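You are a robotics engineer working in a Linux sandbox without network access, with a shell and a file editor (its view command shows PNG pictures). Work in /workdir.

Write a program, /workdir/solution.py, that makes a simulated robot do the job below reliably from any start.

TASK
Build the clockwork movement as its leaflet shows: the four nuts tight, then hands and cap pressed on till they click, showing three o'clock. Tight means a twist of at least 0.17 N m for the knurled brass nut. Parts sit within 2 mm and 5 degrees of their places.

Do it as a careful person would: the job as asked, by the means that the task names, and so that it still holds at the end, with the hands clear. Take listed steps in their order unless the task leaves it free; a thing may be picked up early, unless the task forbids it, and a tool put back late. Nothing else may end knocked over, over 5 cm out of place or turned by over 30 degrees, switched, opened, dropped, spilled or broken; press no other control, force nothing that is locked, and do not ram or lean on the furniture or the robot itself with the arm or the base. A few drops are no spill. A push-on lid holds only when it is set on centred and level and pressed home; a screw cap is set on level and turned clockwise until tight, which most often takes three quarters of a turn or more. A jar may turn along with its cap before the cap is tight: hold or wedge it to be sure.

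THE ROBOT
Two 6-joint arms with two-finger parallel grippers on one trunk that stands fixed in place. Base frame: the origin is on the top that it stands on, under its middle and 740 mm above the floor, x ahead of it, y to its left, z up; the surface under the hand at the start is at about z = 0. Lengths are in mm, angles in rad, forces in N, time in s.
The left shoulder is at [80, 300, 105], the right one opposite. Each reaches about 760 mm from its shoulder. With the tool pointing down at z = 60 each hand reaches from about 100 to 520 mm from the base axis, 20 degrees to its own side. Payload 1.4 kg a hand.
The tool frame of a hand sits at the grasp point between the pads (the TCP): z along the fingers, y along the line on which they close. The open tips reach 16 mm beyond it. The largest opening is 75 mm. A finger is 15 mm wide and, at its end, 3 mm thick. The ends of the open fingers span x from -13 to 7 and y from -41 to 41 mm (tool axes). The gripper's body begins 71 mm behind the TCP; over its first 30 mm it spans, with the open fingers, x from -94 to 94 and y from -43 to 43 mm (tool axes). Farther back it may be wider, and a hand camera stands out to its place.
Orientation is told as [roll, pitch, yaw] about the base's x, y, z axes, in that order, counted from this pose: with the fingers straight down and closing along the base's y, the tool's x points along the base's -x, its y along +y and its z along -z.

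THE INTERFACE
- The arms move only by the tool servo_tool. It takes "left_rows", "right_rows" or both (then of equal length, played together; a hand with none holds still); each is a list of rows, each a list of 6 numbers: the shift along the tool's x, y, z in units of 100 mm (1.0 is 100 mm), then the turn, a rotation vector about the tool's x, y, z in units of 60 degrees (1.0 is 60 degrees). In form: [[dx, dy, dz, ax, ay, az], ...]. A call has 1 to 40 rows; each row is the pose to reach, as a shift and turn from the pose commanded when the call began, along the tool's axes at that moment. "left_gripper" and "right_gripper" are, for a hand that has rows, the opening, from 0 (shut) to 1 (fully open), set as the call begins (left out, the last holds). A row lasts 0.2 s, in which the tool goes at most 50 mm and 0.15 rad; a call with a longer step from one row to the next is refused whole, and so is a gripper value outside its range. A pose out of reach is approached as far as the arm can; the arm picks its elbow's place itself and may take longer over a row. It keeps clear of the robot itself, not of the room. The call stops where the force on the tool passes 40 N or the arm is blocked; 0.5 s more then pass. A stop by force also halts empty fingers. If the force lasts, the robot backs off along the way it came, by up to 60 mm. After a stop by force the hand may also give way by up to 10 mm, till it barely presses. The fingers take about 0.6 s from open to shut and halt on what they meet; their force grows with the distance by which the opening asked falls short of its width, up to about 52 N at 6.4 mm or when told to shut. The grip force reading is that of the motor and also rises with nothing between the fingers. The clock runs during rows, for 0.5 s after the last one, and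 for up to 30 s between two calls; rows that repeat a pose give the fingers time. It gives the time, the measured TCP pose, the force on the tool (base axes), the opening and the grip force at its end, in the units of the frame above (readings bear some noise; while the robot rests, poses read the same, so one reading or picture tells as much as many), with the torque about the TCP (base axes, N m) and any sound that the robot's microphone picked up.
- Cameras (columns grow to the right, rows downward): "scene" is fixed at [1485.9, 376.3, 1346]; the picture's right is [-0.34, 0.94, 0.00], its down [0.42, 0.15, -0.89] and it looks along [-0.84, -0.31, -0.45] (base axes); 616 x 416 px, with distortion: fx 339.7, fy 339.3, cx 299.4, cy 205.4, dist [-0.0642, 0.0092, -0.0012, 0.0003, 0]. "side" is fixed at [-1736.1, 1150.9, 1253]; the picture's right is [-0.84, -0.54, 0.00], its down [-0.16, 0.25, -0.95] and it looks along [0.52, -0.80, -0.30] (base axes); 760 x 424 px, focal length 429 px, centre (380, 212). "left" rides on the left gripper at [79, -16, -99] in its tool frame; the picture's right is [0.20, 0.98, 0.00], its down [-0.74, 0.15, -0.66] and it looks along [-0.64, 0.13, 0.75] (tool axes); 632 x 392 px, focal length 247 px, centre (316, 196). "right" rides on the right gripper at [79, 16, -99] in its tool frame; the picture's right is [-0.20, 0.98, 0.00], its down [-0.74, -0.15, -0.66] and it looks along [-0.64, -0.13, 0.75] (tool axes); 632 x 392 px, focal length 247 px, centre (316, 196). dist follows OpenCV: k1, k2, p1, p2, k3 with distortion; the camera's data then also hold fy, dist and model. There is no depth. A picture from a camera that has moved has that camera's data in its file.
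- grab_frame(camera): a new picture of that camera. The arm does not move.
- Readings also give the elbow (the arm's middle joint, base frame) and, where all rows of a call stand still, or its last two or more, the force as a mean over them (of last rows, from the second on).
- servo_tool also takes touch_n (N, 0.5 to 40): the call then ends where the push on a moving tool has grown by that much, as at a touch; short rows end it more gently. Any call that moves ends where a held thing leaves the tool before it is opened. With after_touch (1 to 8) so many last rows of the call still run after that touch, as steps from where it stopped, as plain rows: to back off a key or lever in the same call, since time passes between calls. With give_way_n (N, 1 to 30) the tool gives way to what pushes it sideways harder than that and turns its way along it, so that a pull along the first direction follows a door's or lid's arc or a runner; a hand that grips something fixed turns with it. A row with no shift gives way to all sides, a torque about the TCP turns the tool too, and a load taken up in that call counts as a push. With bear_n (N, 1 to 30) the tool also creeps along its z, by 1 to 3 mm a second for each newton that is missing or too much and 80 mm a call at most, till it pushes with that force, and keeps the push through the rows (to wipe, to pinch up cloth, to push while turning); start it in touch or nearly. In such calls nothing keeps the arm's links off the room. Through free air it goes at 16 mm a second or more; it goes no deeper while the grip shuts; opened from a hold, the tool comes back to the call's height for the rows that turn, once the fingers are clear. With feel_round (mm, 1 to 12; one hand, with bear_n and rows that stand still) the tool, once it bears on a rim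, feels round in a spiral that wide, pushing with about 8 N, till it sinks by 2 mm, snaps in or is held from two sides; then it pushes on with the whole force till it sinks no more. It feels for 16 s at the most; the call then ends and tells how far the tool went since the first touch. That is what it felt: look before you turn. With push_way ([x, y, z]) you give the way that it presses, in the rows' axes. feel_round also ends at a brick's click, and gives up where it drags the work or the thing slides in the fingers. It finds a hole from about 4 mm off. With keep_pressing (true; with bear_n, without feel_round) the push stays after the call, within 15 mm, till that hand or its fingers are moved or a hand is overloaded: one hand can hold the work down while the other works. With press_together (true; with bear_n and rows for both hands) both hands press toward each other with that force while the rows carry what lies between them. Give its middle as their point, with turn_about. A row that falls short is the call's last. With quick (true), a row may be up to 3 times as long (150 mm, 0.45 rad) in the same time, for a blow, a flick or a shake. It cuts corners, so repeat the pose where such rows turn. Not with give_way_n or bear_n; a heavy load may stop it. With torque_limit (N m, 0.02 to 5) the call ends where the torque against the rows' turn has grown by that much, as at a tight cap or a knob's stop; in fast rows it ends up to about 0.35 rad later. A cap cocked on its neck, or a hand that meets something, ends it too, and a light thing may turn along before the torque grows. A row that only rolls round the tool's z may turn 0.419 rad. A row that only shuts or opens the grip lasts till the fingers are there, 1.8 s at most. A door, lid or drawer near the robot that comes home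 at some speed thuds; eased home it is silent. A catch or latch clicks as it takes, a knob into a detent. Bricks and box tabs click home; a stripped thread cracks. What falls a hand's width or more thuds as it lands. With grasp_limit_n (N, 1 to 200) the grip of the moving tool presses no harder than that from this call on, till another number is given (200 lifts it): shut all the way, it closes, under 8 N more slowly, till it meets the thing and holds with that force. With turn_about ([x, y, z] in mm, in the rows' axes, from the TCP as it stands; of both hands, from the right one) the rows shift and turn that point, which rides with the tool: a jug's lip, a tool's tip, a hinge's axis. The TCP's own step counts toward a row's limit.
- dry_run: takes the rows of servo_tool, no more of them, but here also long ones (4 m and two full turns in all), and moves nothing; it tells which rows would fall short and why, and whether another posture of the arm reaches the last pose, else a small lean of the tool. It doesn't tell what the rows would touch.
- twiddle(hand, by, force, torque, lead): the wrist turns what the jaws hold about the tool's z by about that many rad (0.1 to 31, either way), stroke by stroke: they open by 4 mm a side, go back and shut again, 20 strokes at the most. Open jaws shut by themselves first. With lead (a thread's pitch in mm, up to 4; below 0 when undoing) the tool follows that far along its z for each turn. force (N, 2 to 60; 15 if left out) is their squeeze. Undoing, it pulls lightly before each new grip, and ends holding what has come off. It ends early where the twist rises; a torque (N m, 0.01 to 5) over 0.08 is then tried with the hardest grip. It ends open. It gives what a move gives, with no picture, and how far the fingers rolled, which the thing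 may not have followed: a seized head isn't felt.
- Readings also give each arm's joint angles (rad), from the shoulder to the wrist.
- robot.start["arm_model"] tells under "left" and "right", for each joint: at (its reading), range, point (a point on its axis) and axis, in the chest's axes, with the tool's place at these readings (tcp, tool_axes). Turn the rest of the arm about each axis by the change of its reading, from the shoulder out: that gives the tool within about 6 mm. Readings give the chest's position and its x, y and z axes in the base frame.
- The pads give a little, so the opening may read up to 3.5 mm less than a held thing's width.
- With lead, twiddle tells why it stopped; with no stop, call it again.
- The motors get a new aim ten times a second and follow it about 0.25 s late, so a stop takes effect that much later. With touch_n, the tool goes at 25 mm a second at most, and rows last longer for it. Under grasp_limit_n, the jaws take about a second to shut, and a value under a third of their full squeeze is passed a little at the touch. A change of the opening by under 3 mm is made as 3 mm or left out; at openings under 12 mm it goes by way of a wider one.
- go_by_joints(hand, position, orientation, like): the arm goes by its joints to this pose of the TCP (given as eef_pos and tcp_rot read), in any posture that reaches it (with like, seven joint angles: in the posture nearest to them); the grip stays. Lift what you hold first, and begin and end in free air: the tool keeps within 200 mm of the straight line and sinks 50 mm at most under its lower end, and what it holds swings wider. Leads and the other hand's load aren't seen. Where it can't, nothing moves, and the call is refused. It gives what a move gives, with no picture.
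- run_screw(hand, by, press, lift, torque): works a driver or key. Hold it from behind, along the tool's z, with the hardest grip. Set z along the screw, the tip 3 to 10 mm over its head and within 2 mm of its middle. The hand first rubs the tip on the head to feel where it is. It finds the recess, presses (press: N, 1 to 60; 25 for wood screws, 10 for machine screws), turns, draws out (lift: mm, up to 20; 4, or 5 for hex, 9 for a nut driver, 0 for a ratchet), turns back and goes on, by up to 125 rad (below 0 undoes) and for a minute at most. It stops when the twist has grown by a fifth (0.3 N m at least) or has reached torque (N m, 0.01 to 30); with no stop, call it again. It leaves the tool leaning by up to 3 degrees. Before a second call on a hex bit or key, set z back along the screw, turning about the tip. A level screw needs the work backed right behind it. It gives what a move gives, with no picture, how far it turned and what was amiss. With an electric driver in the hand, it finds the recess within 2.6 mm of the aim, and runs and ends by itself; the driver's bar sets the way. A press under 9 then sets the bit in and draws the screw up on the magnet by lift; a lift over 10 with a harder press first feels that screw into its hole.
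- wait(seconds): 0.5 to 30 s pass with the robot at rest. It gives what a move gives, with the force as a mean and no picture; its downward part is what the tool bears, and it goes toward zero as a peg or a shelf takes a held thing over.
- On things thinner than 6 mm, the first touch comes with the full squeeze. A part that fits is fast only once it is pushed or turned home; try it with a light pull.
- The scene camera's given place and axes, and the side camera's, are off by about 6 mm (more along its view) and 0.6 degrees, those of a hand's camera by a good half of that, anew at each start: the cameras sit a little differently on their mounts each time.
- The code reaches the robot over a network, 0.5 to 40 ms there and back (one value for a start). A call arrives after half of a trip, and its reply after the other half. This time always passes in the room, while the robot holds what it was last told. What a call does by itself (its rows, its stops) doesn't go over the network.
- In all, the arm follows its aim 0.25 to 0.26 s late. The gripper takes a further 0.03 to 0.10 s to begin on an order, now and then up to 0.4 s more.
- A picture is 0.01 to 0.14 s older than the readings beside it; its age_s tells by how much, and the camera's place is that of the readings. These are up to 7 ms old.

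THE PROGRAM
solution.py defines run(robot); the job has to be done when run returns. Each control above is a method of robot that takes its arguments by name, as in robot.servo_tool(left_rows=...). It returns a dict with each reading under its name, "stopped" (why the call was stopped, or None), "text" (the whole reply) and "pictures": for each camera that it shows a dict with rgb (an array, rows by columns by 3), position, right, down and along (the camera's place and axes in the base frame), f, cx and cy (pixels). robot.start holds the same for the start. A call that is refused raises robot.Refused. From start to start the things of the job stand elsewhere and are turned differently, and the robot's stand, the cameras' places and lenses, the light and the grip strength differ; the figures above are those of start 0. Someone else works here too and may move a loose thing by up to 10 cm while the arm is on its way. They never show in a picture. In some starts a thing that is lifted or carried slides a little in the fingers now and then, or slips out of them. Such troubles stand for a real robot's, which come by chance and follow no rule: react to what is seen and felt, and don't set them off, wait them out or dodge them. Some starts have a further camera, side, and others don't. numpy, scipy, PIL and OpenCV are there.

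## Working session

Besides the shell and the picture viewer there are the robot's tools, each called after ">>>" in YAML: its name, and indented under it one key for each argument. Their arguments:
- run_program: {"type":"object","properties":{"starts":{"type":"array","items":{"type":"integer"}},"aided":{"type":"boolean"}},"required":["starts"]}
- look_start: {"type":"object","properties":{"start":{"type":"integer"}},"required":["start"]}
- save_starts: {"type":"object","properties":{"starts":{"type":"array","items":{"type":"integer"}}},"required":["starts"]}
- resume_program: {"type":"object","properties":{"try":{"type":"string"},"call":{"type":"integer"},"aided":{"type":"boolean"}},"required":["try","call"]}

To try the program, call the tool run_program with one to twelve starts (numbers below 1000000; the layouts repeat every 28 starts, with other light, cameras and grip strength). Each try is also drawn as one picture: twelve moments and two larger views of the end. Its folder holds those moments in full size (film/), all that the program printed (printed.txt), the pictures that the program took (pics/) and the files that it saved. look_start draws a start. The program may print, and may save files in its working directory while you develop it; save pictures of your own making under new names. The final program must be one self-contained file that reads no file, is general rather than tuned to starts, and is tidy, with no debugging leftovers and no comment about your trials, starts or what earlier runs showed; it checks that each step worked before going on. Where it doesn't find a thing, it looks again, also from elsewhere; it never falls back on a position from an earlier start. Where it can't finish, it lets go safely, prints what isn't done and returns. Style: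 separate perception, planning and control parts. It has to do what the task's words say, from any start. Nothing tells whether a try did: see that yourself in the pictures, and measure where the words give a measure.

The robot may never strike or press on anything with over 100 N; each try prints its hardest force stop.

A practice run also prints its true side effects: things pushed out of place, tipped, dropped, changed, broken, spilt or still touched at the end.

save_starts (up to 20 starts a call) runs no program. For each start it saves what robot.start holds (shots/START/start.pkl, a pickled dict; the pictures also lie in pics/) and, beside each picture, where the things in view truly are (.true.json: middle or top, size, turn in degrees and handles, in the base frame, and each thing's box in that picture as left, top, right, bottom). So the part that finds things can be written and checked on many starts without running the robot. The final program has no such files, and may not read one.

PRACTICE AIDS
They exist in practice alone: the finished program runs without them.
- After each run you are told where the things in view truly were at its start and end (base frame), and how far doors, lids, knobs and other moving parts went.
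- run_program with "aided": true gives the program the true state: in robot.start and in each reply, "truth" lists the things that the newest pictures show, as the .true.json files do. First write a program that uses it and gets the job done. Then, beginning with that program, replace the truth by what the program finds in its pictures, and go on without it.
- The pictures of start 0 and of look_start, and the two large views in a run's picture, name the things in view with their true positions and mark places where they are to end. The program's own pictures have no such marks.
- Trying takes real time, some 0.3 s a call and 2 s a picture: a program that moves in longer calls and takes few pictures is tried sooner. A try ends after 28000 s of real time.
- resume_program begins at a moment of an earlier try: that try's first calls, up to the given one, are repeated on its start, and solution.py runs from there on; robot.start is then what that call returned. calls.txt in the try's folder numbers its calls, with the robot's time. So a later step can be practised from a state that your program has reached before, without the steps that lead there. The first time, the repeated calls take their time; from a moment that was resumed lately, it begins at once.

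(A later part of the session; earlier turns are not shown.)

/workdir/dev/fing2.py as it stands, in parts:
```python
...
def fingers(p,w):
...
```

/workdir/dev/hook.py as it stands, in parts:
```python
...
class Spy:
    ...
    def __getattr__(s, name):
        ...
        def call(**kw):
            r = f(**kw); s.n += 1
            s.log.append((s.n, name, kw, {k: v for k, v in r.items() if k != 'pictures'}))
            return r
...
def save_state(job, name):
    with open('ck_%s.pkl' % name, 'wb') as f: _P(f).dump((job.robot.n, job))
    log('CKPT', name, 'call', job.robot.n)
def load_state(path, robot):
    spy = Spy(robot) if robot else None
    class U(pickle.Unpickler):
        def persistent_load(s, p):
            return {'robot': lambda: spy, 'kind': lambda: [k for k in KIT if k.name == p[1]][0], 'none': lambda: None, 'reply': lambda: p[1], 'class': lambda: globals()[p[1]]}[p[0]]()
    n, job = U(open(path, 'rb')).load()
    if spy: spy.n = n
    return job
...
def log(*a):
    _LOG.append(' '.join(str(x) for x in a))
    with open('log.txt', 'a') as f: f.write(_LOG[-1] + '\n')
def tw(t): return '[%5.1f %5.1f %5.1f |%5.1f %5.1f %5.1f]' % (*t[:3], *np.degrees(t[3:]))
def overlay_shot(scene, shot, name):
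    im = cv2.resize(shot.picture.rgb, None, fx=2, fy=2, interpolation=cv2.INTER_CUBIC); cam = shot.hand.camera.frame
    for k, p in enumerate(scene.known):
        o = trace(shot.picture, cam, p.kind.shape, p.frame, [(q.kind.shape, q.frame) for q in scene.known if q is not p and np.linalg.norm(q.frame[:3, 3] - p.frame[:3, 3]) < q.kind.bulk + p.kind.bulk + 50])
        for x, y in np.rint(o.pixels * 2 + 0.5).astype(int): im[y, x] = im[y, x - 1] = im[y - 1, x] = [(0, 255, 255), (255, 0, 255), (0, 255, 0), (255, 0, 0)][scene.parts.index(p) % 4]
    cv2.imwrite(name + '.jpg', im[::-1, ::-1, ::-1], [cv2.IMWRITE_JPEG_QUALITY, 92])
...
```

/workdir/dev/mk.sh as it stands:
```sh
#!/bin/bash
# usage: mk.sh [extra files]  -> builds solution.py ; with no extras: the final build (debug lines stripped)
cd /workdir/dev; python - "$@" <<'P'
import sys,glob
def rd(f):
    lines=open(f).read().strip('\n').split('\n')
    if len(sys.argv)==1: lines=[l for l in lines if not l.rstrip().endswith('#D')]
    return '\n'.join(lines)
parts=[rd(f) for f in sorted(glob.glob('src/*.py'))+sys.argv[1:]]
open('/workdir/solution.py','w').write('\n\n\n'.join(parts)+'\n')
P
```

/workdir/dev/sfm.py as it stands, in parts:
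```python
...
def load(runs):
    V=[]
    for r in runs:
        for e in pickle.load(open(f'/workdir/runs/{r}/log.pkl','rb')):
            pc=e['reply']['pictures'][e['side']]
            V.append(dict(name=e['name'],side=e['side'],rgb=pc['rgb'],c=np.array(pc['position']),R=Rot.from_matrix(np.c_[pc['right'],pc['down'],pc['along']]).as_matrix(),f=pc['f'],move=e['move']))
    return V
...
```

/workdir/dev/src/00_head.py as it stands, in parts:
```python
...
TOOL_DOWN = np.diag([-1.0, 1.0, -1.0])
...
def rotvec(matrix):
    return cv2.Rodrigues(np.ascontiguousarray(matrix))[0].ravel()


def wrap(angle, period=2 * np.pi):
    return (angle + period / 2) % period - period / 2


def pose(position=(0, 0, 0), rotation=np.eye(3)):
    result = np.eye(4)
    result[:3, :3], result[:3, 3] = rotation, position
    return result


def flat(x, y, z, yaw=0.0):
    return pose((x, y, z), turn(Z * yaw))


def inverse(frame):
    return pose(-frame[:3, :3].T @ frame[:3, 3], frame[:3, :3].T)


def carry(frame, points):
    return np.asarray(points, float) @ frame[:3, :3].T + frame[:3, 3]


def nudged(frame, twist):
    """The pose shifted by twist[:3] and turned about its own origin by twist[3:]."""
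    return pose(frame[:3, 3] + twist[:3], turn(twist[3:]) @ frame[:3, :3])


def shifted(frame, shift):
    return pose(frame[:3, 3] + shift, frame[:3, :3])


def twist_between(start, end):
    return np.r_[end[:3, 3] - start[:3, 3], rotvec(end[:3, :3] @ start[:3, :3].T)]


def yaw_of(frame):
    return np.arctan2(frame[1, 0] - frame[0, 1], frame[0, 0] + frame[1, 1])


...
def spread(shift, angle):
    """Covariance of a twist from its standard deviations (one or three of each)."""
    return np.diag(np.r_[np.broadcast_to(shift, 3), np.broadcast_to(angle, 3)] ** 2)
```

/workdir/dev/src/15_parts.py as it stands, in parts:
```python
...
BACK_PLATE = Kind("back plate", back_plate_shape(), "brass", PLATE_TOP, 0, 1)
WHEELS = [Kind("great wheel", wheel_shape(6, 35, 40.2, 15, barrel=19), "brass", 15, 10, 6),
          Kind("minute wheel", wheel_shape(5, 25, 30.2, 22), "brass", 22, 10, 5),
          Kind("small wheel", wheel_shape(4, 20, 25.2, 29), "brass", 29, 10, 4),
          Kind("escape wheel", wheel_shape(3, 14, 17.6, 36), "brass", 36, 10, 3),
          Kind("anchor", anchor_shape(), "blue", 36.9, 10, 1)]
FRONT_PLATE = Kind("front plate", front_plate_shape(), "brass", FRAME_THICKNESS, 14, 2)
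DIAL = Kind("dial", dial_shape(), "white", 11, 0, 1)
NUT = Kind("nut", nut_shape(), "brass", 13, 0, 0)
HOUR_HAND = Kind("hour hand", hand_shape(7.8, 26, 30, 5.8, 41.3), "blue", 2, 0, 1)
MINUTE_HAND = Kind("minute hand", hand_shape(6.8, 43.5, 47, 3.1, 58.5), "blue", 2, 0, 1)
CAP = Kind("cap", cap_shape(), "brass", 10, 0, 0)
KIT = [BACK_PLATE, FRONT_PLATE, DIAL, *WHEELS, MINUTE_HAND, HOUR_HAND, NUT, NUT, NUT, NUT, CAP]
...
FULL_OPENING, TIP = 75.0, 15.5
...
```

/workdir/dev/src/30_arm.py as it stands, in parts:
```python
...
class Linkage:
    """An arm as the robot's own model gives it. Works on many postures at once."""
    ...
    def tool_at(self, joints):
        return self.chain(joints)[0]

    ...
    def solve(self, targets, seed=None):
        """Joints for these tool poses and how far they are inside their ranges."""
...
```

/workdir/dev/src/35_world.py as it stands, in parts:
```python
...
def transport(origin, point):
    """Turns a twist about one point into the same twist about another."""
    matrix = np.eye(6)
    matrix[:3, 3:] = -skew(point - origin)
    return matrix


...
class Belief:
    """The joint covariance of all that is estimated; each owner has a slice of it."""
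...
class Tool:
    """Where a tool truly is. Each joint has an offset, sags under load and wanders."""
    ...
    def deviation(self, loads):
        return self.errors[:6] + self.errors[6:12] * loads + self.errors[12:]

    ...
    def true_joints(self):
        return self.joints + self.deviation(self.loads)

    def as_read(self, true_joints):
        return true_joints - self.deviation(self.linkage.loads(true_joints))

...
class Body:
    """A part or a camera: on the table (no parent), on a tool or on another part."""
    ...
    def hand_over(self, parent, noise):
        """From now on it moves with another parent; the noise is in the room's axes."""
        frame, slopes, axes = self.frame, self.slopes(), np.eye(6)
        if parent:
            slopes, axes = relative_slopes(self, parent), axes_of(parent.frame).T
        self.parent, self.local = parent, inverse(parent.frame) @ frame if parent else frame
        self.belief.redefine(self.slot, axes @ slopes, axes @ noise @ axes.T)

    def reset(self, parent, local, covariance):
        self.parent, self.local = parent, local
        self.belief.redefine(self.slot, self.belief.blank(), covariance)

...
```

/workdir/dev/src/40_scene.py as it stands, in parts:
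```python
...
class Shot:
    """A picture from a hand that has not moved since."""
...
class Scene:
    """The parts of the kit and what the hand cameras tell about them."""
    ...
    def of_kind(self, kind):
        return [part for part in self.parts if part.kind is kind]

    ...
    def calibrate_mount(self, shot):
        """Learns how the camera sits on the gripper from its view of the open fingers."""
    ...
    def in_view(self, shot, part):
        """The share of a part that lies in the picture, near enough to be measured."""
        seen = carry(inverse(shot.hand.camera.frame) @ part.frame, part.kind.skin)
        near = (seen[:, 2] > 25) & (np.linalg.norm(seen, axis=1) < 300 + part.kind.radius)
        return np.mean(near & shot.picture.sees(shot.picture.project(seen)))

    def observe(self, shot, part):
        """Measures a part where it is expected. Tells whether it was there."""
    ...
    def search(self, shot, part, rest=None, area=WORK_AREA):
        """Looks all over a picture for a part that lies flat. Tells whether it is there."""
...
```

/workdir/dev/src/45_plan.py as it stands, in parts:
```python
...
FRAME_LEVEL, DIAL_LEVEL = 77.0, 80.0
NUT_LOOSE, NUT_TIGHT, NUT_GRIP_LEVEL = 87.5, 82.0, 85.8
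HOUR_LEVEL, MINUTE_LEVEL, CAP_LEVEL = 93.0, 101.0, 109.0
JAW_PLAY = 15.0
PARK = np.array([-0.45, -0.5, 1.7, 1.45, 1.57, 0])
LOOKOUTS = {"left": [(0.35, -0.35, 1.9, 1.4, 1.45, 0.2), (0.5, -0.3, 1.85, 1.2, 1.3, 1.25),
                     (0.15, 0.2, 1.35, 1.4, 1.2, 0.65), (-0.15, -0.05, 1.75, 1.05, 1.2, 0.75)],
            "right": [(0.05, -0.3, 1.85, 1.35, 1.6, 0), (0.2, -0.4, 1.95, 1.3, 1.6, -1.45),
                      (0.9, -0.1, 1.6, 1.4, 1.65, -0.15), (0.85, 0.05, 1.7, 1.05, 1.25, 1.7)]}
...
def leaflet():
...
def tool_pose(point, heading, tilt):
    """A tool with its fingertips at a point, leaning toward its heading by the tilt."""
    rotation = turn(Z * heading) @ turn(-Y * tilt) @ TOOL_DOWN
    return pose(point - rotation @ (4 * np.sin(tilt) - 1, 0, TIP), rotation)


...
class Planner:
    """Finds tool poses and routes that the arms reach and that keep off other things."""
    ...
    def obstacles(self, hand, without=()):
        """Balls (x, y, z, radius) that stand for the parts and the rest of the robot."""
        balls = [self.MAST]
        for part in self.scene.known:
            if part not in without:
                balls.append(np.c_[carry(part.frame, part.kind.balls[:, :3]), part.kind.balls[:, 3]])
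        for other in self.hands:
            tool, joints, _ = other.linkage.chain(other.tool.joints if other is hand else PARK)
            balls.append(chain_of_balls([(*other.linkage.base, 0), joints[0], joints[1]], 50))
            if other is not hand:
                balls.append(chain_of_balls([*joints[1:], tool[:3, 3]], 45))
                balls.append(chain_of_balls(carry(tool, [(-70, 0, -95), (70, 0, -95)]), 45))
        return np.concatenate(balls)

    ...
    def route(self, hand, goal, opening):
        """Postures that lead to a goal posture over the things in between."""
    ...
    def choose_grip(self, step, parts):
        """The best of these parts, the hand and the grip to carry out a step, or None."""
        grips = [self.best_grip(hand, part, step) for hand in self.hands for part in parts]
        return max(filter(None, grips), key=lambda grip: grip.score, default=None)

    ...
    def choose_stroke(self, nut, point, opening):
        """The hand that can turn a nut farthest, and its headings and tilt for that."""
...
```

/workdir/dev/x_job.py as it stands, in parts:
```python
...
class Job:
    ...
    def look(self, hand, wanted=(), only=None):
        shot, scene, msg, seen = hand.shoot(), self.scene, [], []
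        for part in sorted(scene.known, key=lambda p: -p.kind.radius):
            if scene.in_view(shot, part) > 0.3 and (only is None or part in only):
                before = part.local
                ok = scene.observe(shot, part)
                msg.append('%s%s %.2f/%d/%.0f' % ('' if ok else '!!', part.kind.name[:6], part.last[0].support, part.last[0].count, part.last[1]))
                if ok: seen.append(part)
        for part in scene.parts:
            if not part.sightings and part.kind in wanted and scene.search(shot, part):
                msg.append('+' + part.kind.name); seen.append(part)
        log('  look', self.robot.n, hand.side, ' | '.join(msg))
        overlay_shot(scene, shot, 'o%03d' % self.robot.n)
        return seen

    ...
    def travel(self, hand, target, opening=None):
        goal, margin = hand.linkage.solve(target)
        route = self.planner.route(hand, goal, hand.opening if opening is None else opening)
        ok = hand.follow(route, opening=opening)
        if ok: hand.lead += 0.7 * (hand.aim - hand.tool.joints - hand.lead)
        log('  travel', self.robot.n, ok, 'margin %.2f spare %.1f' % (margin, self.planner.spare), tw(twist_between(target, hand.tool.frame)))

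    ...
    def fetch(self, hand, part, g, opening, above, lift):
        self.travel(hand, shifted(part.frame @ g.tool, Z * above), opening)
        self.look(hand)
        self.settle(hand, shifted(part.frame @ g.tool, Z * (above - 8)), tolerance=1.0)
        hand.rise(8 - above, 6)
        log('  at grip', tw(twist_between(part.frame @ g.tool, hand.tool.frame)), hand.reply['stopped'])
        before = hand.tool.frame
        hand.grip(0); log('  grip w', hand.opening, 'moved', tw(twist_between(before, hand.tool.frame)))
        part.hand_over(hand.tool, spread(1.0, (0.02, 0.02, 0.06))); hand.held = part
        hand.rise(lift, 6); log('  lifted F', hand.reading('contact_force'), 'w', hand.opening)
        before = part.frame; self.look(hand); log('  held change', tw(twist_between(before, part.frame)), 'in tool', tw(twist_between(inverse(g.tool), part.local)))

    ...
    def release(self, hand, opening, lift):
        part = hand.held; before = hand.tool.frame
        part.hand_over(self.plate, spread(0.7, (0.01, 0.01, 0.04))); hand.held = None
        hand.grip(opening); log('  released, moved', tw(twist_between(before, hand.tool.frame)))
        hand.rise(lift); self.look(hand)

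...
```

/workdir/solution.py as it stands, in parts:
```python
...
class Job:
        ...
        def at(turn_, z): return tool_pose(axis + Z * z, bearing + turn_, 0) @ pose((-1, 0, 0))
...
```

```bash
cd /workdir/dev; sed -i 's/joints\[0\], joints\[1\]\], 50))/joints[0], joints[1]], 42))/' src/45_plan.py
cat > src/50_hand.py <<'E'
# =============================================================================
# Control: one arm with its gripper and camera
# =============================================================================

class Mishap(Exception):
    """Something went wrong that another attempt may mend."""


class Hand:
    """Moves a tool to true poses. Its aim is kept as joints, in the readings' terms."""

    # Friction leaves the joints behind their aims by an amount that depends on the way
    # they came, so a precise pose is always entered from above with this run-up.
    RUN_UP = np.array([12, 0, 0, 0, 20, 20]) * 1e-3
    RUN_UP_HEIGHT = 7.0
    STIFFNESS = np.array([80.0, 80.0, 80.0, 40.0, 10.0, 10.0])   # of the joints, N m / rad

    def __init__(self, robot, side, belief):
        self.robot, self.side = robot, side
        self.linkage = Linkage(robot.start, side)
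        self.tool = Tool(belief, self.linkage)
        self.read(robot.start)
        self.lead = np.zeros(6)
        self.aim = self.tool.joints.copy()
        self.held = None
        data = robot.start["pictures"][side]
        camera = pose(data["position"], Rotation.from_matrix(
            np.c_[data["right"], data["down"], data["along"]]).as_matrix())
        mount = inverse(self.linkage.tool_at(self.tool.joints)) @ camera
        self.camera = Body(belief, None, mount, spread(3.2, 0.004), self.tool)

    def reading(self, name):
        return np.array(self.reply[f"{self.side}_{name}"])

    def read(self, reply):
        """Takes the joints from both their own readings and the tool's."""
        self.reply = reply
        rotation = Rotation.from_euler("xyz", self.reading("tcp_rot")).as_matrix() @ TOOL_DOWN
        joints = self.reading("joint angles")[Linkage.TURNING]
        tool, motion = self.linkage.motion(joints)
        excess = twist_between(tool, pose(self.reading("eef_pos"), rotation))
        gain = motion.T @ np.linalg.inv(motion @ motion.T + spread(0.15, 1e-3) / 0.5e-3 ** 2)
        self.tool.follow(joints + gain @ excess)
        self.opening = float(self.reading("width"))

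    def heard(self, sound):
        return sound in self.reply["text"]

    def shoot(self):
        return Shot(self, self.robot.grab_frame(camera=self.side)["pictures"][self.side])

    @property
    def posture(self):
        """The true joints that the arm is aimed at."""
        return self.aim - self.lead + self.tool.deviation(self.tool.loads)

    @property
    def goal(self):
        return self.linkage.tool_at(self.posture)

    def aim_for(self, posture):
        return self.tool.as_read(posture) + self.lead

    def play(self, aims, opening=None, **options):
        """Sends rows of aims. Tells whether they ran to their end or met a limit asked for."""
        if opening is not None:
            options[f"{self.side}_gripper"] = float(np.clip(opening / FULL_OPENING, 0, 1))
        for first in range(0, len(aims), 40):
            path = np.array([self.aim, *aims[first:first + 40]])
            tools = self.linkage.tool_at(path)
            rows = [np.r_[step[:3, 3] / 100, rotvec(step[:3, :3]) * 3 / np.pi].tolist()
                    for step in inverse(tools[0]) @ tools[1:]]
            self.read(self.robot.servo_tool(**{f"{self.side}_rows": rows}, **options))
            stop = self.reply["stopped"] or next((key for key in self.reply if "out of reach" in key), "")
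            self.aim = self.aim_after_stop(path, stop) if stop else path[-1]
            note_call(self)  #D
            if "grew" in stop:
                return False
            if stop:
                raise Mishap(stop)
        return True

    def aim_after_stop(self, path, stop):
        """After a touch the aim lies on its path, abreast of the tool; else at the tool."""
        if "row's line" not in stop:
            return self.tool.joints.copy()
        aims = np.concatenate([np.linspace(a, b, 30) for a, b in zip(path, path[1:])])
        offsets = self.linkage.tool_at(aims)[:, :3, 3] - self.reading("eef_pos")
        return aims[np.linalg.norm(offsets, axis=1).argmin()]

    def follow(self, postures, speed=30.0, **options):
        """Goes through true postures, easing in and out; speed is in mm a row."""
        corners = np.array([self.posture, *postures])
        fine = np.concatenate([np.linspace(a, b, 12, endpoint=False)
                               for a, b in zip(corners, corners[1:])] + [corners[-1:]])
        tools = self.linkage.tool_at(fine)
        shifts = np.linalg.norm(np.diff(tools[:, :3, 3], axis=0), axis=1)
        turns = np.linalg.norm(np.diff(tools[:, :3, :3], axis=0), axis=(1, 2)) / np.sqrt(2)
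        way = np.r_[0, np.cumsum(np.maximum(shifts / speed, turns / min(0.11, speed / 150)))]
        count = int(np.ceil(1.2 * way[-1])) + 1
        share = np.arange(1, count + 1) / count
        marks = (share - 0.2 * np.sin(2 * np.pi * share) / (2 * np.pi)) * way[-1]
        steps = np.transpose([np.interp(marks, way, joint) for joint in fine.T])
        return self.play([self.aim_for(step) for step in [*steps, steps[-1]]], **options)

    def line_to(self, target, speed=12.0, **options):
        """Moves the tool straight to a true pose."""
        start = self.goal
        twist = twist_between(start, target)
        count = 1 + int(max(np.linalg.norm(twist[:3]) / 15, np.linalg.norm(twist[3:]) / 0.1))
        poses = [nudged(start, twist * k / count) for k in range(1, count + 1)]
        return self.follow(self.linkage.solve(poses, self.posture)[0], speed, **options)

    def rise(self, height, speed=12.0, **options):
        return self.line_to(shifted(self.goal, Z * height), speed, **options)

    def sweep(self, tools, pause=0, **options):
        """Goes through true poses, one a row, after a pause for the fingers."""
        aims = [self.aim_for(posture) for posture in self.linkage.solve(tools)[0]]
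        return self.play([self.aim] * pause + aims, **options)

    def take_up_sag(self, share):
        self.lead += share * (self.aim - self.tool.joints - self.lead)

    def settle(self, target, probe=(0, 0, TIP), tolerance=0.6):
        """Brings a point of the tool precisely to its place in a target pose."""
        posture, above = self.linkage.solve([target, shifted(target, Z * self.RUN_UP_HEIGHT)],
                                            self.posture)[0]
        run_up = above - posture + self.RUN_UP
        misses = []  #D
        for gain in (0.9, 0.6, 0.5, 0.5, 0.5, 0.0):
            aim = self.aim_for(posture)
            way = np.linspace(self.aim, aim + run_up, 2 + int(np.abs(aim - self.aim).max() / 0.04))
            self.play([*way[1:], *(aim + run_up * share for share in (1, 0.66, 0.33, 0, 0))])
            miss = carry(self.tool.frame, probe) - carry(target, probe)
            misses.append(miss.round(1))  #D
            if np.linalg.norm(miss[:2]) < tolerance and abs(miss[2]) < 2 * tolerance:
                break
            self.take_up_sag(gain)
        log("    settle", self.robot.n, *misses)  #D

    def yielding(self, force, probe):
        """How far the joints give when a point of the tool pushes straight down."""
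        tool, motion = self.linkage.motion(self.tool.true_joints())
        motion = transport(tool[:3, 3], carry(tool, probe)) @ motion
        return -force * motion[2] / 1000 / self.STIFFNESS

    def grip(self, opening, rows=3, **options):
        return self.play([self.aim] * rows, opening, **options)
E
cat > src/60_job.py <<'E'
# =============================================================================
# Control: the job
# =============================================================================

class Job:
    """Works through the leaflet, one part after the other."""

    def __init__(self, robot):
        self.robot, self.belief = robot, Belief()
        self.hands = [Hand(robot, side, self.belief) for side in ("left", "right")]
        self.scene = Scene(self.belief)
        self.planner = Planner(self.scene, self.hands)
        self.plate = self.scene.plate
        self.busy = None

    # ------------------------------------------------------------------ looking

    def look(self, hand, wanted=()):
        """Takes a picture and measures the parts in it. Returns those that it showed."""
        shot, scene, seen = hand.shoot(), self.scene, []
        msg = []  #D
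        for part in sorted(scene.known, key=lambda part: -part.kind.radius):
            if scene.in_view(shot, part) > 0.3:
                if scene.observe(shot, part):
                    seen.append(part)
                msg.append("%s%s %.2f/%d/%.0f" % ("" if part in seen else "!!", part.kind.name[:6], part.last[0].support, part.last[0].count, part.last[1]))  #D
        for part in scene.parts:
            if not part.sightings and part.kind in wanted and scene.search(shot, part):
                seen.append(part)
                msg.append("+" + part.kind.name)  #D
        note_look(self, shot, msg)  #D
        return seen

    def survey(self):
        for hand in self.hands:
            self.scene.calibrate_mount(Shot(hand, self.robot.start["pictures"][hand.side]))
        for hand in self.hands:
            hand.rise(70)
            for k, posture in enumerate(LOOKOUTS[hand.side]):
                hand.follow([np.array(posture)], opening=0)
                self.look(hand, [BACK_PLATE] + WHEELS * (self.plate.sightings > 0) if hand.side == "left" else [BACK_PLATE, FRONT_PLATE, DIAL] + KIT[8:] * (k > 0))
            hand.follow([PARK])

    # ------------------------------------------------------------------ moving

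    def park(self):
        if self.busy:
            self.busy.follow(self.planner.route(self.busy, PARK, self.busy.opening))
        self.busy = None

    def travel(self, hand, target, opening=None):
        if hand is not self.busy:
            self.park()
        self.busy = hand
        goal = hand.linkage.solve(target)[0]
        hand.follow(self.planner.route(hand, goal, opening or hand.opening), opening=opening)
        hand.take_up_sag(0.7)
        log("    travel", self.robot.n, "spare %.1f" % self.planner.spare, tw(twist_between(target, hand.tool.frame)))  #D

    def offset(self, grip):
        """A part's twist from its seat."""
        return twist_between(self.plate.frame @ grip.seat, grip.part.frame)

    def over_seat(self, grip, height):
        """The tool pose that holds a part so high over its seat."""
        return shifted(self.plate.frame @ grip.seat, Z * height) @ inverse(grip.part.local)

    # ------------------------------------------------------------------ handling

    def fetch(self, step, grip):
        hand, part = grip.hand, grip.part
        self.travel(hand, shifted(part.frame @ grip.tool, Z * step.lift), step.width + JAW_PLAY)
        self.look(hand)
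        hand.settle(shifted(part.frame @ grip.tool, Z * (step.lift - 8)), tolerance=1.0)
        hand.rise(8 - step.lift, 6)
        log("    at grip", tw(twist_between(part.frame @ grip.tool, hand.tool.frame)))  #D
        hand.grip(0)
        log("    width", hand.opening)  #D
        if abs(hand.opening - step.width) > 2.5:
            raise Mishap("the fingers did not close on it")
        part.hand_over(hand.tool, spread(1.0, (0.02, 0.02, 0.06)))
        hand.held = part
        hand.rise(step.lift, 6)
        self.look(hand)
        log("    in tool", tw(twist_between(inverse(grip.tool), part.local)))  #D

    def pass_gate(self, grip, gate):
        """Brings a held part over the tips of its pins and a little way down them."""
        hand, part = grip.hand, grip.part
        entry = gate - grip.seat[2, 3]
        for _ in range(4):
            self.look(hand)
            hand.settle(self.over_seat(grip, entry + 3), part.local[:3, 3])
            hand.rise(-11, 3)
            report(self, "gate", grip)  #D
            if self.offset(grip)[2] < entry - 3:
                return
            hand.rise(12)
        raise Mishap("it does not go on its pins")

    def lower(self, grip, height):
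        """Slides a held part down its pins to this height over its seat."""
        way = self.offset(grip)[2] - height
        if way > 8:
            grip.hand.rise(4 - way, 5, touch_n=10)
        grip.hand.rise(height - self.offset(grip)[2] - 5, 3)
        report(self, "lowered", grip)  #D

    def release(self, step, grip):
        hand, part = grip.hand, grip.part
        part.hand_over(self.plate, spread(0.7, (0.01, 0.01, 0.04)))
        hand.held = None
        hand.grip(step.width + JAW_PLAY - 2)
        hand.rise(max(step.entry - 15, 20))
        self.look(hand)
        report(self, "released", grip)  #D

    def tighten(self, nut, seat):
        opening = 36.0

        def axis(height=0.0):
            return carry(self.plate.frame, (*seat[:2, 3], NUT_GRIP_LEVEL + height))

        def arc(start, end, step, sink=0.0):
            count = 1 + int(abs(end - start) / step)
            return [tool_pose(axis(-sink * k / count), start + (end - start) * k / count, tilt)
                    for k in range(1, count + 1)]

        def heading():
            return middle + wrap(yaw_of(hand.goal @ pose(rotation=TOOL_DOWN)) - middle)

        hand, headings, tilt = self.planner.choose_stroke(nut, axis(), opening)
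        first, middle, last = headings[0], headings.mean(), headings[-1]
        log("  tighten", hand.side, "stroke %.2f tilt %.2f" % (first - last, tilt))  #D
        self.travel(hand, tool_pose(axis(24), middle, tilt), opening)
        self.look(hand)
        hand.settle(tool_pose(axis(16), middle, tilt), tolerance=1.0)
        hand.rise(-16, 6)
        total = 0.0
        for k in range(30):
            hand.sweep(arc(heading(), first, 0.14), 2, opening=opening)
            free = hand.sweep(arc(first, last, 0.14, 1.0), 3, opening=0, torque_limit=0.25)
            total += first - heading()
            log("    stroke", self.robot.n, free, "%.2f total %.1f" % (first - heading(), total), "tip", (carry(hand.tool.frame, (4 * np.sin(tilt) - 1, 0, TIP)) - axis()).round(1), hand.reading("contact_force"), hand.reading("moment"), hand.opening)  #D
            if not free:
                hand.sweep(arc(heading(), middle, 0.14), 2, opening=opening)
                free = hand.sweep(arc(middle, middle - 0.6, 0.03), 3, opening=0, torque_limit=0.25)
                log("    proof", self.robot.n, free, "%.2f" % (middle - heading()), hand.reading("moment"), hand.opening)  #D
                if not free:
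                    break
        hand.grip(opening)
        hand.line_to(tool_pose(axis(22), heading(), tilt))
        nut.reset(self.plate, flat(*seat[:2, 3], NUT_TIGHT), spread((0.5, 0.5, 2.5), 0.01))
        self.look(hand)
        log("    nut at", nut.local[:3, 3])  #D

    def press(self, grip):
        hand, part = grip.hand, grip.part
        rest, force = hand.aim, 0
        for more in (5, 10, 15, 20, 25, 30):
            hand.play([rest + hand.yielding(f, part.local[:3, 3]) for f in [*np.linspace(force, more, 5)[1:], more]])
            force = more
            report(self, "press %d" % more, grip)  #D
            if hand.heard("click"):
                break
        hand.play([rest + hand.yielding(f, part.local[:3, 3]) for f in np.linspace(force, 0, 6)[1:]])
        report(self, "eased", grip)  #D

    def carry_out(self, step):
        loose = [part for part in self.scene.of_kind(step.kind) if part.sightings and not part.parent]
        grip = self.planner.choose_grip(step, loose)
        log(step.kind.name, grip.note)  #D
        self.fetch(step, grip)
        self.travel(grip.hand, self.over_seat(grip, step.entry + 11))
        self.pass_gate(grip, step.gates[0])
        self.grip = grip; save_state(self, step.kind.name.split()[0] + "_in")  #D
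        self.lower(grip, 0)
        if step.kind in (HOUR_HAND, MINUTE_HAND, CAP):
            self.press(grip)
        self.release(step, grip)
        if step.kind is NUT:
            self.tighten(grip.part, grip.seat)
E
cat >> hook.py <<'E'
KEYS = ['stopped', 'text', 'time_s', 'chest position', 'chest axes', 'head pan, tilt', 'taken', 'pictures', 'arm_model', 'truth']
def extras(reply): return [(k, v) for k, v in reply.items() if k not in KEYS and k[:4] not in ('left', 'righ', 'stop')]
_LAG = []
def note_call(hand):
    _LAG.append((hand.side, hand.aim.copy(), hand.tool.joints.copy(), hand.reading('contact_force'), hand.reading('moment'), hand.reply['stopped']))
    e = extras(hand.reply)
    if e or (hand.reply['stopped'] and 'torque grew' not in hand.reply['stopped']): log('      ! call', hand.robot.n, hand.reply['stopped'], e)
def note_look(job, shot, msg):
    log('    look', job.robot.n, shot.hand.side, ' | '.join(msg))
    overlay_shot(job.scene, shot, 'o%03d' % job.robot.n)
def report(job, tag, g):
    h = g.hand
    log('   ', tag, job.robot.n, 't %.0f' % h.reply['time_s'], tw(job.offset(g)), 'F', h.reading('contact_force'), 'w', h.opening)
def finish(job):
    pickle.dump(job.robot.log, open('calls.pkl', 'wb')); pickle.dump(_LAG, open('lag.pkl', 'wb'))
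E
cat > x2.py <<'E'
def run(robot):
    job = load_state('/workdir/runs/016_start8/ck_front.pkl', robot)
    job.hands = list(job.hands.values()); job.scene.plate = job.plate; job.planner.hands = job.hands; job.busy = None
    try:
        for h in job.hands: job.busy = h; job.park()
        for k, step in enumerate(leaflet()):
            if k >= 6:
                job.carry_out(step); save_state(job, 's%d' % k)
    except Exception: log(traceback.format_exc())
    finally: finish(job)
E
./mk.sh hook.py x2.py; cat ../runs/016_start8/log.txt | cut -c1-200 | head -30; python - <<'E'
import pickle
L=pickle.load(open('/workdir/runs/014_start8/calls.pkl','rb'))
print({str(r.get('stopped'))[:200] for n,name,kw,r in L})
E
```

```text
  9 142 t 253.2 [  0.0  -0.0   8.4 | -0.1  -0.1   0.1] F [ 2.8  1.4 -3.5] w 19.2 None []
  -6 143 t 255.5 [ -0.2   0.3   0.3 |  0.5  -0.4   0.1] F [ 0.9  2.  -1.1] w 19.2 None []
  released, moved [  2.7   3.5   4.7 |  1.3  -0.8  -0.1]
  look 146 right back p 0.52/162/27 | front  0.63/406/4 | dial 0.74/103/7 | anchor 0.62/124/5 | minute 0.50/108/3 | small  0.50/100/2 | escape 0.46/64/4
  end 146 t 258.7 [ -0.5  -0.6   0.8 | -0.0   0.2   0.1] F [-0.8 -0.8 -0.8] w 34.0 None []
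CKPT front call 147
  travel 148 True margin 0.46 spare 2.0 [ -0.4  -1.4   3.7 | -0.8   1.1   0.4]
  look 149 left dial 0.73/163/6 | minute 0.81/129/13 | nut 0.89/30/12 | nut 0.85/98/2 | cap 0.85/68/6
  settle 150 True [-0.7  0.1 -0.6] lead [  3.  -4.  11. -18.   3.  -6.]
  at grip [ -1.1  -0.4   1.5 | -0.3  -0.1  -0.2] None
  grip w 23.7 moved [ -0.3   1.3  -1.9 |  0.1  -0.0  -0.0]
  lifted F [-0.4  0.9 -0.8] w 23.7
  look 154 left dial 0.61/170/1 | minute 0.88/129/11 | hour h 0.91/44/4 | nut 0.83/57/3 | cap 0.85/68/7
  held change [ -1.3  -0.3   0.2 |  0.3   0.2  -0.3] in tool [ -0.9   0.4  -1.4 |  0.3   0.5   0.0]
  travel 155 True margin 0.18 spare 2.0 [ -0.9  -0.8   1.3 | -0.0  -0.3  -0.5]
  look 156 left back p 0.73/280/1 | front  0.74/349/1 | dial 0.76/91/2 | minute 0.88/132/1 | hour h 0.91/114/1 | great  0.61/184/1 | minute 0.54/97/3 | small  0.61/95/2 | nut 0.90/100/1 | nut 0.76/58/
  settle 160 True [-0.2  0.4 -1.6] [ 0.  -0.6 -1.5] [ 0.6 -0.6  0.7] [-0.2  0.   0.5] lead [ -5. -10.  12. -15.  -4.  -8.]
  look 161 left back p 0.73/263/5 | front  0.73/328/2 | dial 0.75/82/2 | minute 0.87/132/1 | hour h 0.91/114/1 | great  0.55/167/2 | minute 0.53/90/1 | small  0.66/94/1 | nut 0.89/100/1 | nut 0.85/45/
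  above 161 t 287.7 [ -0.5  -0.6  17.3 | -0.1  -0.5   1.5] F [-0.5  0.2 -0.7] w 23.7 None []
CKPT nutabove call 161
  down 162 t 289.5 [ -0.2   0.1  11.9 | -0.1  -0.4   1.5] F [ 0.6 -0.5  0.2] w 23.7 None []
  down 163 t 290.8 [  0.2   0.1   8.3 | -0.3  -0.6   1.5] F [ 0.2 -0.7 -0.6] w 23.7 None []
  down 164 t 292.1 [  0.7   0.0   6.2 | -0.3  -0.8   1.5] F [ 0.2 -1.2  0.3] w 23.7 None []
  down 165 t 293.4 [  0.8  -0.1   5.9 | -0.5  -0.9   1.5] F [ 1.1 -1.1  2.7] w 23.3 None []
  down 166 t 294.8 [  1.0  -0.2   5.9 | -0.7  -0.9   1.6] F [ 1.2 -2.4  6.5] w 23.3 None []
  look 167 left back p 0.73/262/5 | front  0.76/297/1 | dial 0.72/81/3 | minute 0.87/132/1 | hour h 0.89/114/1 | great  0.59/163/2 | minute 0.57/83/2 | small  0.63/98/1 | nut 0.90/100/1 | nut 0.78/57/
  look 167 t 294.8 [  0.8   0.0   6.2 | -0.4  -0.7   2.3] F [ 1.2 -2.4  6.5] w 23.3 None []
CKPT nuton call 167
{"stopped in row 26 (left hand): the force on the tool changed by as much as was asked; the commanded pose now lies on the row's line, as far along as the tool got", "stopped in row 14 (left hand): the force on the tool changed by as much as was asked; the commanded pose now lies on the row's line, as far along as the tool got", 'None', "stopped in row 13 (left hand): the force on the tool changed by as much as was asked; the commanded pose now lies on the row's line, as far along as the tool got", "stopped in row 5 (left hand): the force on the tool changed by as much as was asked; the commanded pose now lies on the row's line, as far along as the tool got", "stopped in row 4 (left hand): the force on the tool changed by as much as was asked; the commanded pose now lies on the row's line, as far along as the tool got", "stopped in row 3 (left hand): the force on the tool changed by as much as was asked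; the commanded pose now lies on the row's line, as far along as the tool got", "stopped in row 2 (left hand): the force on the tool changed by as much as was asked; the commanded pose now lies on the row's line, as far along as the tool got"}
```

```bash
cd /workdir/dev; sed -i 's/if "grew" in stop:/if "asked" in stop:/' src/50_hand.py; sed -i 's/= 87.5, 82.0, 85.8/= 86.5, 82.0, 85.8/' src/45_plan.py; ./mk.sh hook.py x2.py
```

```text
(no output)
```

>>> resume_program:
  try: "016_start8"
  call: 147
  aided: true

```text
start 8: the program ran to its end; ended at 1207 s after 311 calls; force stops 0; side effects: none; picture: runs/021_start8/film.png
truly, at the start (base frame, mm): clock back plate middle [331.0, 100.0, 59.0], turned -90.0 degrees; great wheel middle [238.0, 297.0, 37.0], turned -87.0 degrees; minute wheel middle [332.0, 350.0, 37.0], turned -87.0 degrees; small wheel middle [337.0, 256.0, 37.0], turned -87.0 degrees; escape wheel middle [418.0, 352.0, 37.0], turned -87.0 degrees; blue steel anchor middle [422.0, 262.0, 37.0], turned -87.0 degrees; clock front plate middle [336.0, -269.0, 21.0], turned -77.0 degrees; clock dial middle [396.0, -93.0, 6.0], turned -82.0 degrees; knurled brass nut middle [109.0, -14.0, 7.0], turned -77.0 degrees; knurled brass nut middle [183.0, -99.0, 7.0], turned -111.0 degrees; knurled brass nut middle [130.0, -138.0, 7.0], turned -72.0 degrees; knurled brass nut middle [179.0, -178.0, 7.0], turned -66.0 degrees; short hour hand middle [225.0, -105.0, 5.0], turned -84.0 degrees; long minute hand middle [238.0, -30.0, 4.0], turned -87.0 degrees; domed brass cap middle [196.0, 49.0, 6.0], turned -92.0 degrees; peg board middle [322.0, 302.0, 15.0], turned -87.0 degrees
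truly, at the end (base frame, mm): clock back plate middle [331.0, 101.0, 59.0], turned -90.0 degrees; great wheel middle [282.0, 101.0, 50.0], turned -150.0 degrees; minute wheel middle [331.0, 101.0, 50.0], turned -162.0 degrees; small wheel middle [359.0, 128.0, 50.0], turned -77.0 degrees; escape wheel middle [379.0, 101.0, 50.0], turned -91.0 degrees; blue steel anchor middle [402.0, 101.0, 50.0], turned -89.0 degrees; clock front plate middle [330.0, 100.0, 85.0], turned -90.0 degrees; clock dial middle [335.0, 100.0, 87.0], turned -90.0 degrees; knurled brass nut middle [411.0, 153.0, 88.0], turned 1.0 degrees; knurled brass nut middle [411.0, 49.0, 88.0], turned -80.0 degrees; knurled brass nut middle [251.0, 153.0, 88.0], turned -81.0 degrees; knurled brass nut middle [251.0, 49.0, 88.0], turned 59.0 degrees; short hour hand middle [333.0, 85.0, 97.0], turned -80.0 degrees; long minute hand middle [356.0, 100.0, 106.0], turned -93.0 degrees; domed brass cap middle [331.0, 101.0, 117.0], turned -43.0 degrees; clockwork leaflet middle [574.0, 95.0, 133.0], turned -90.0 degrees
```

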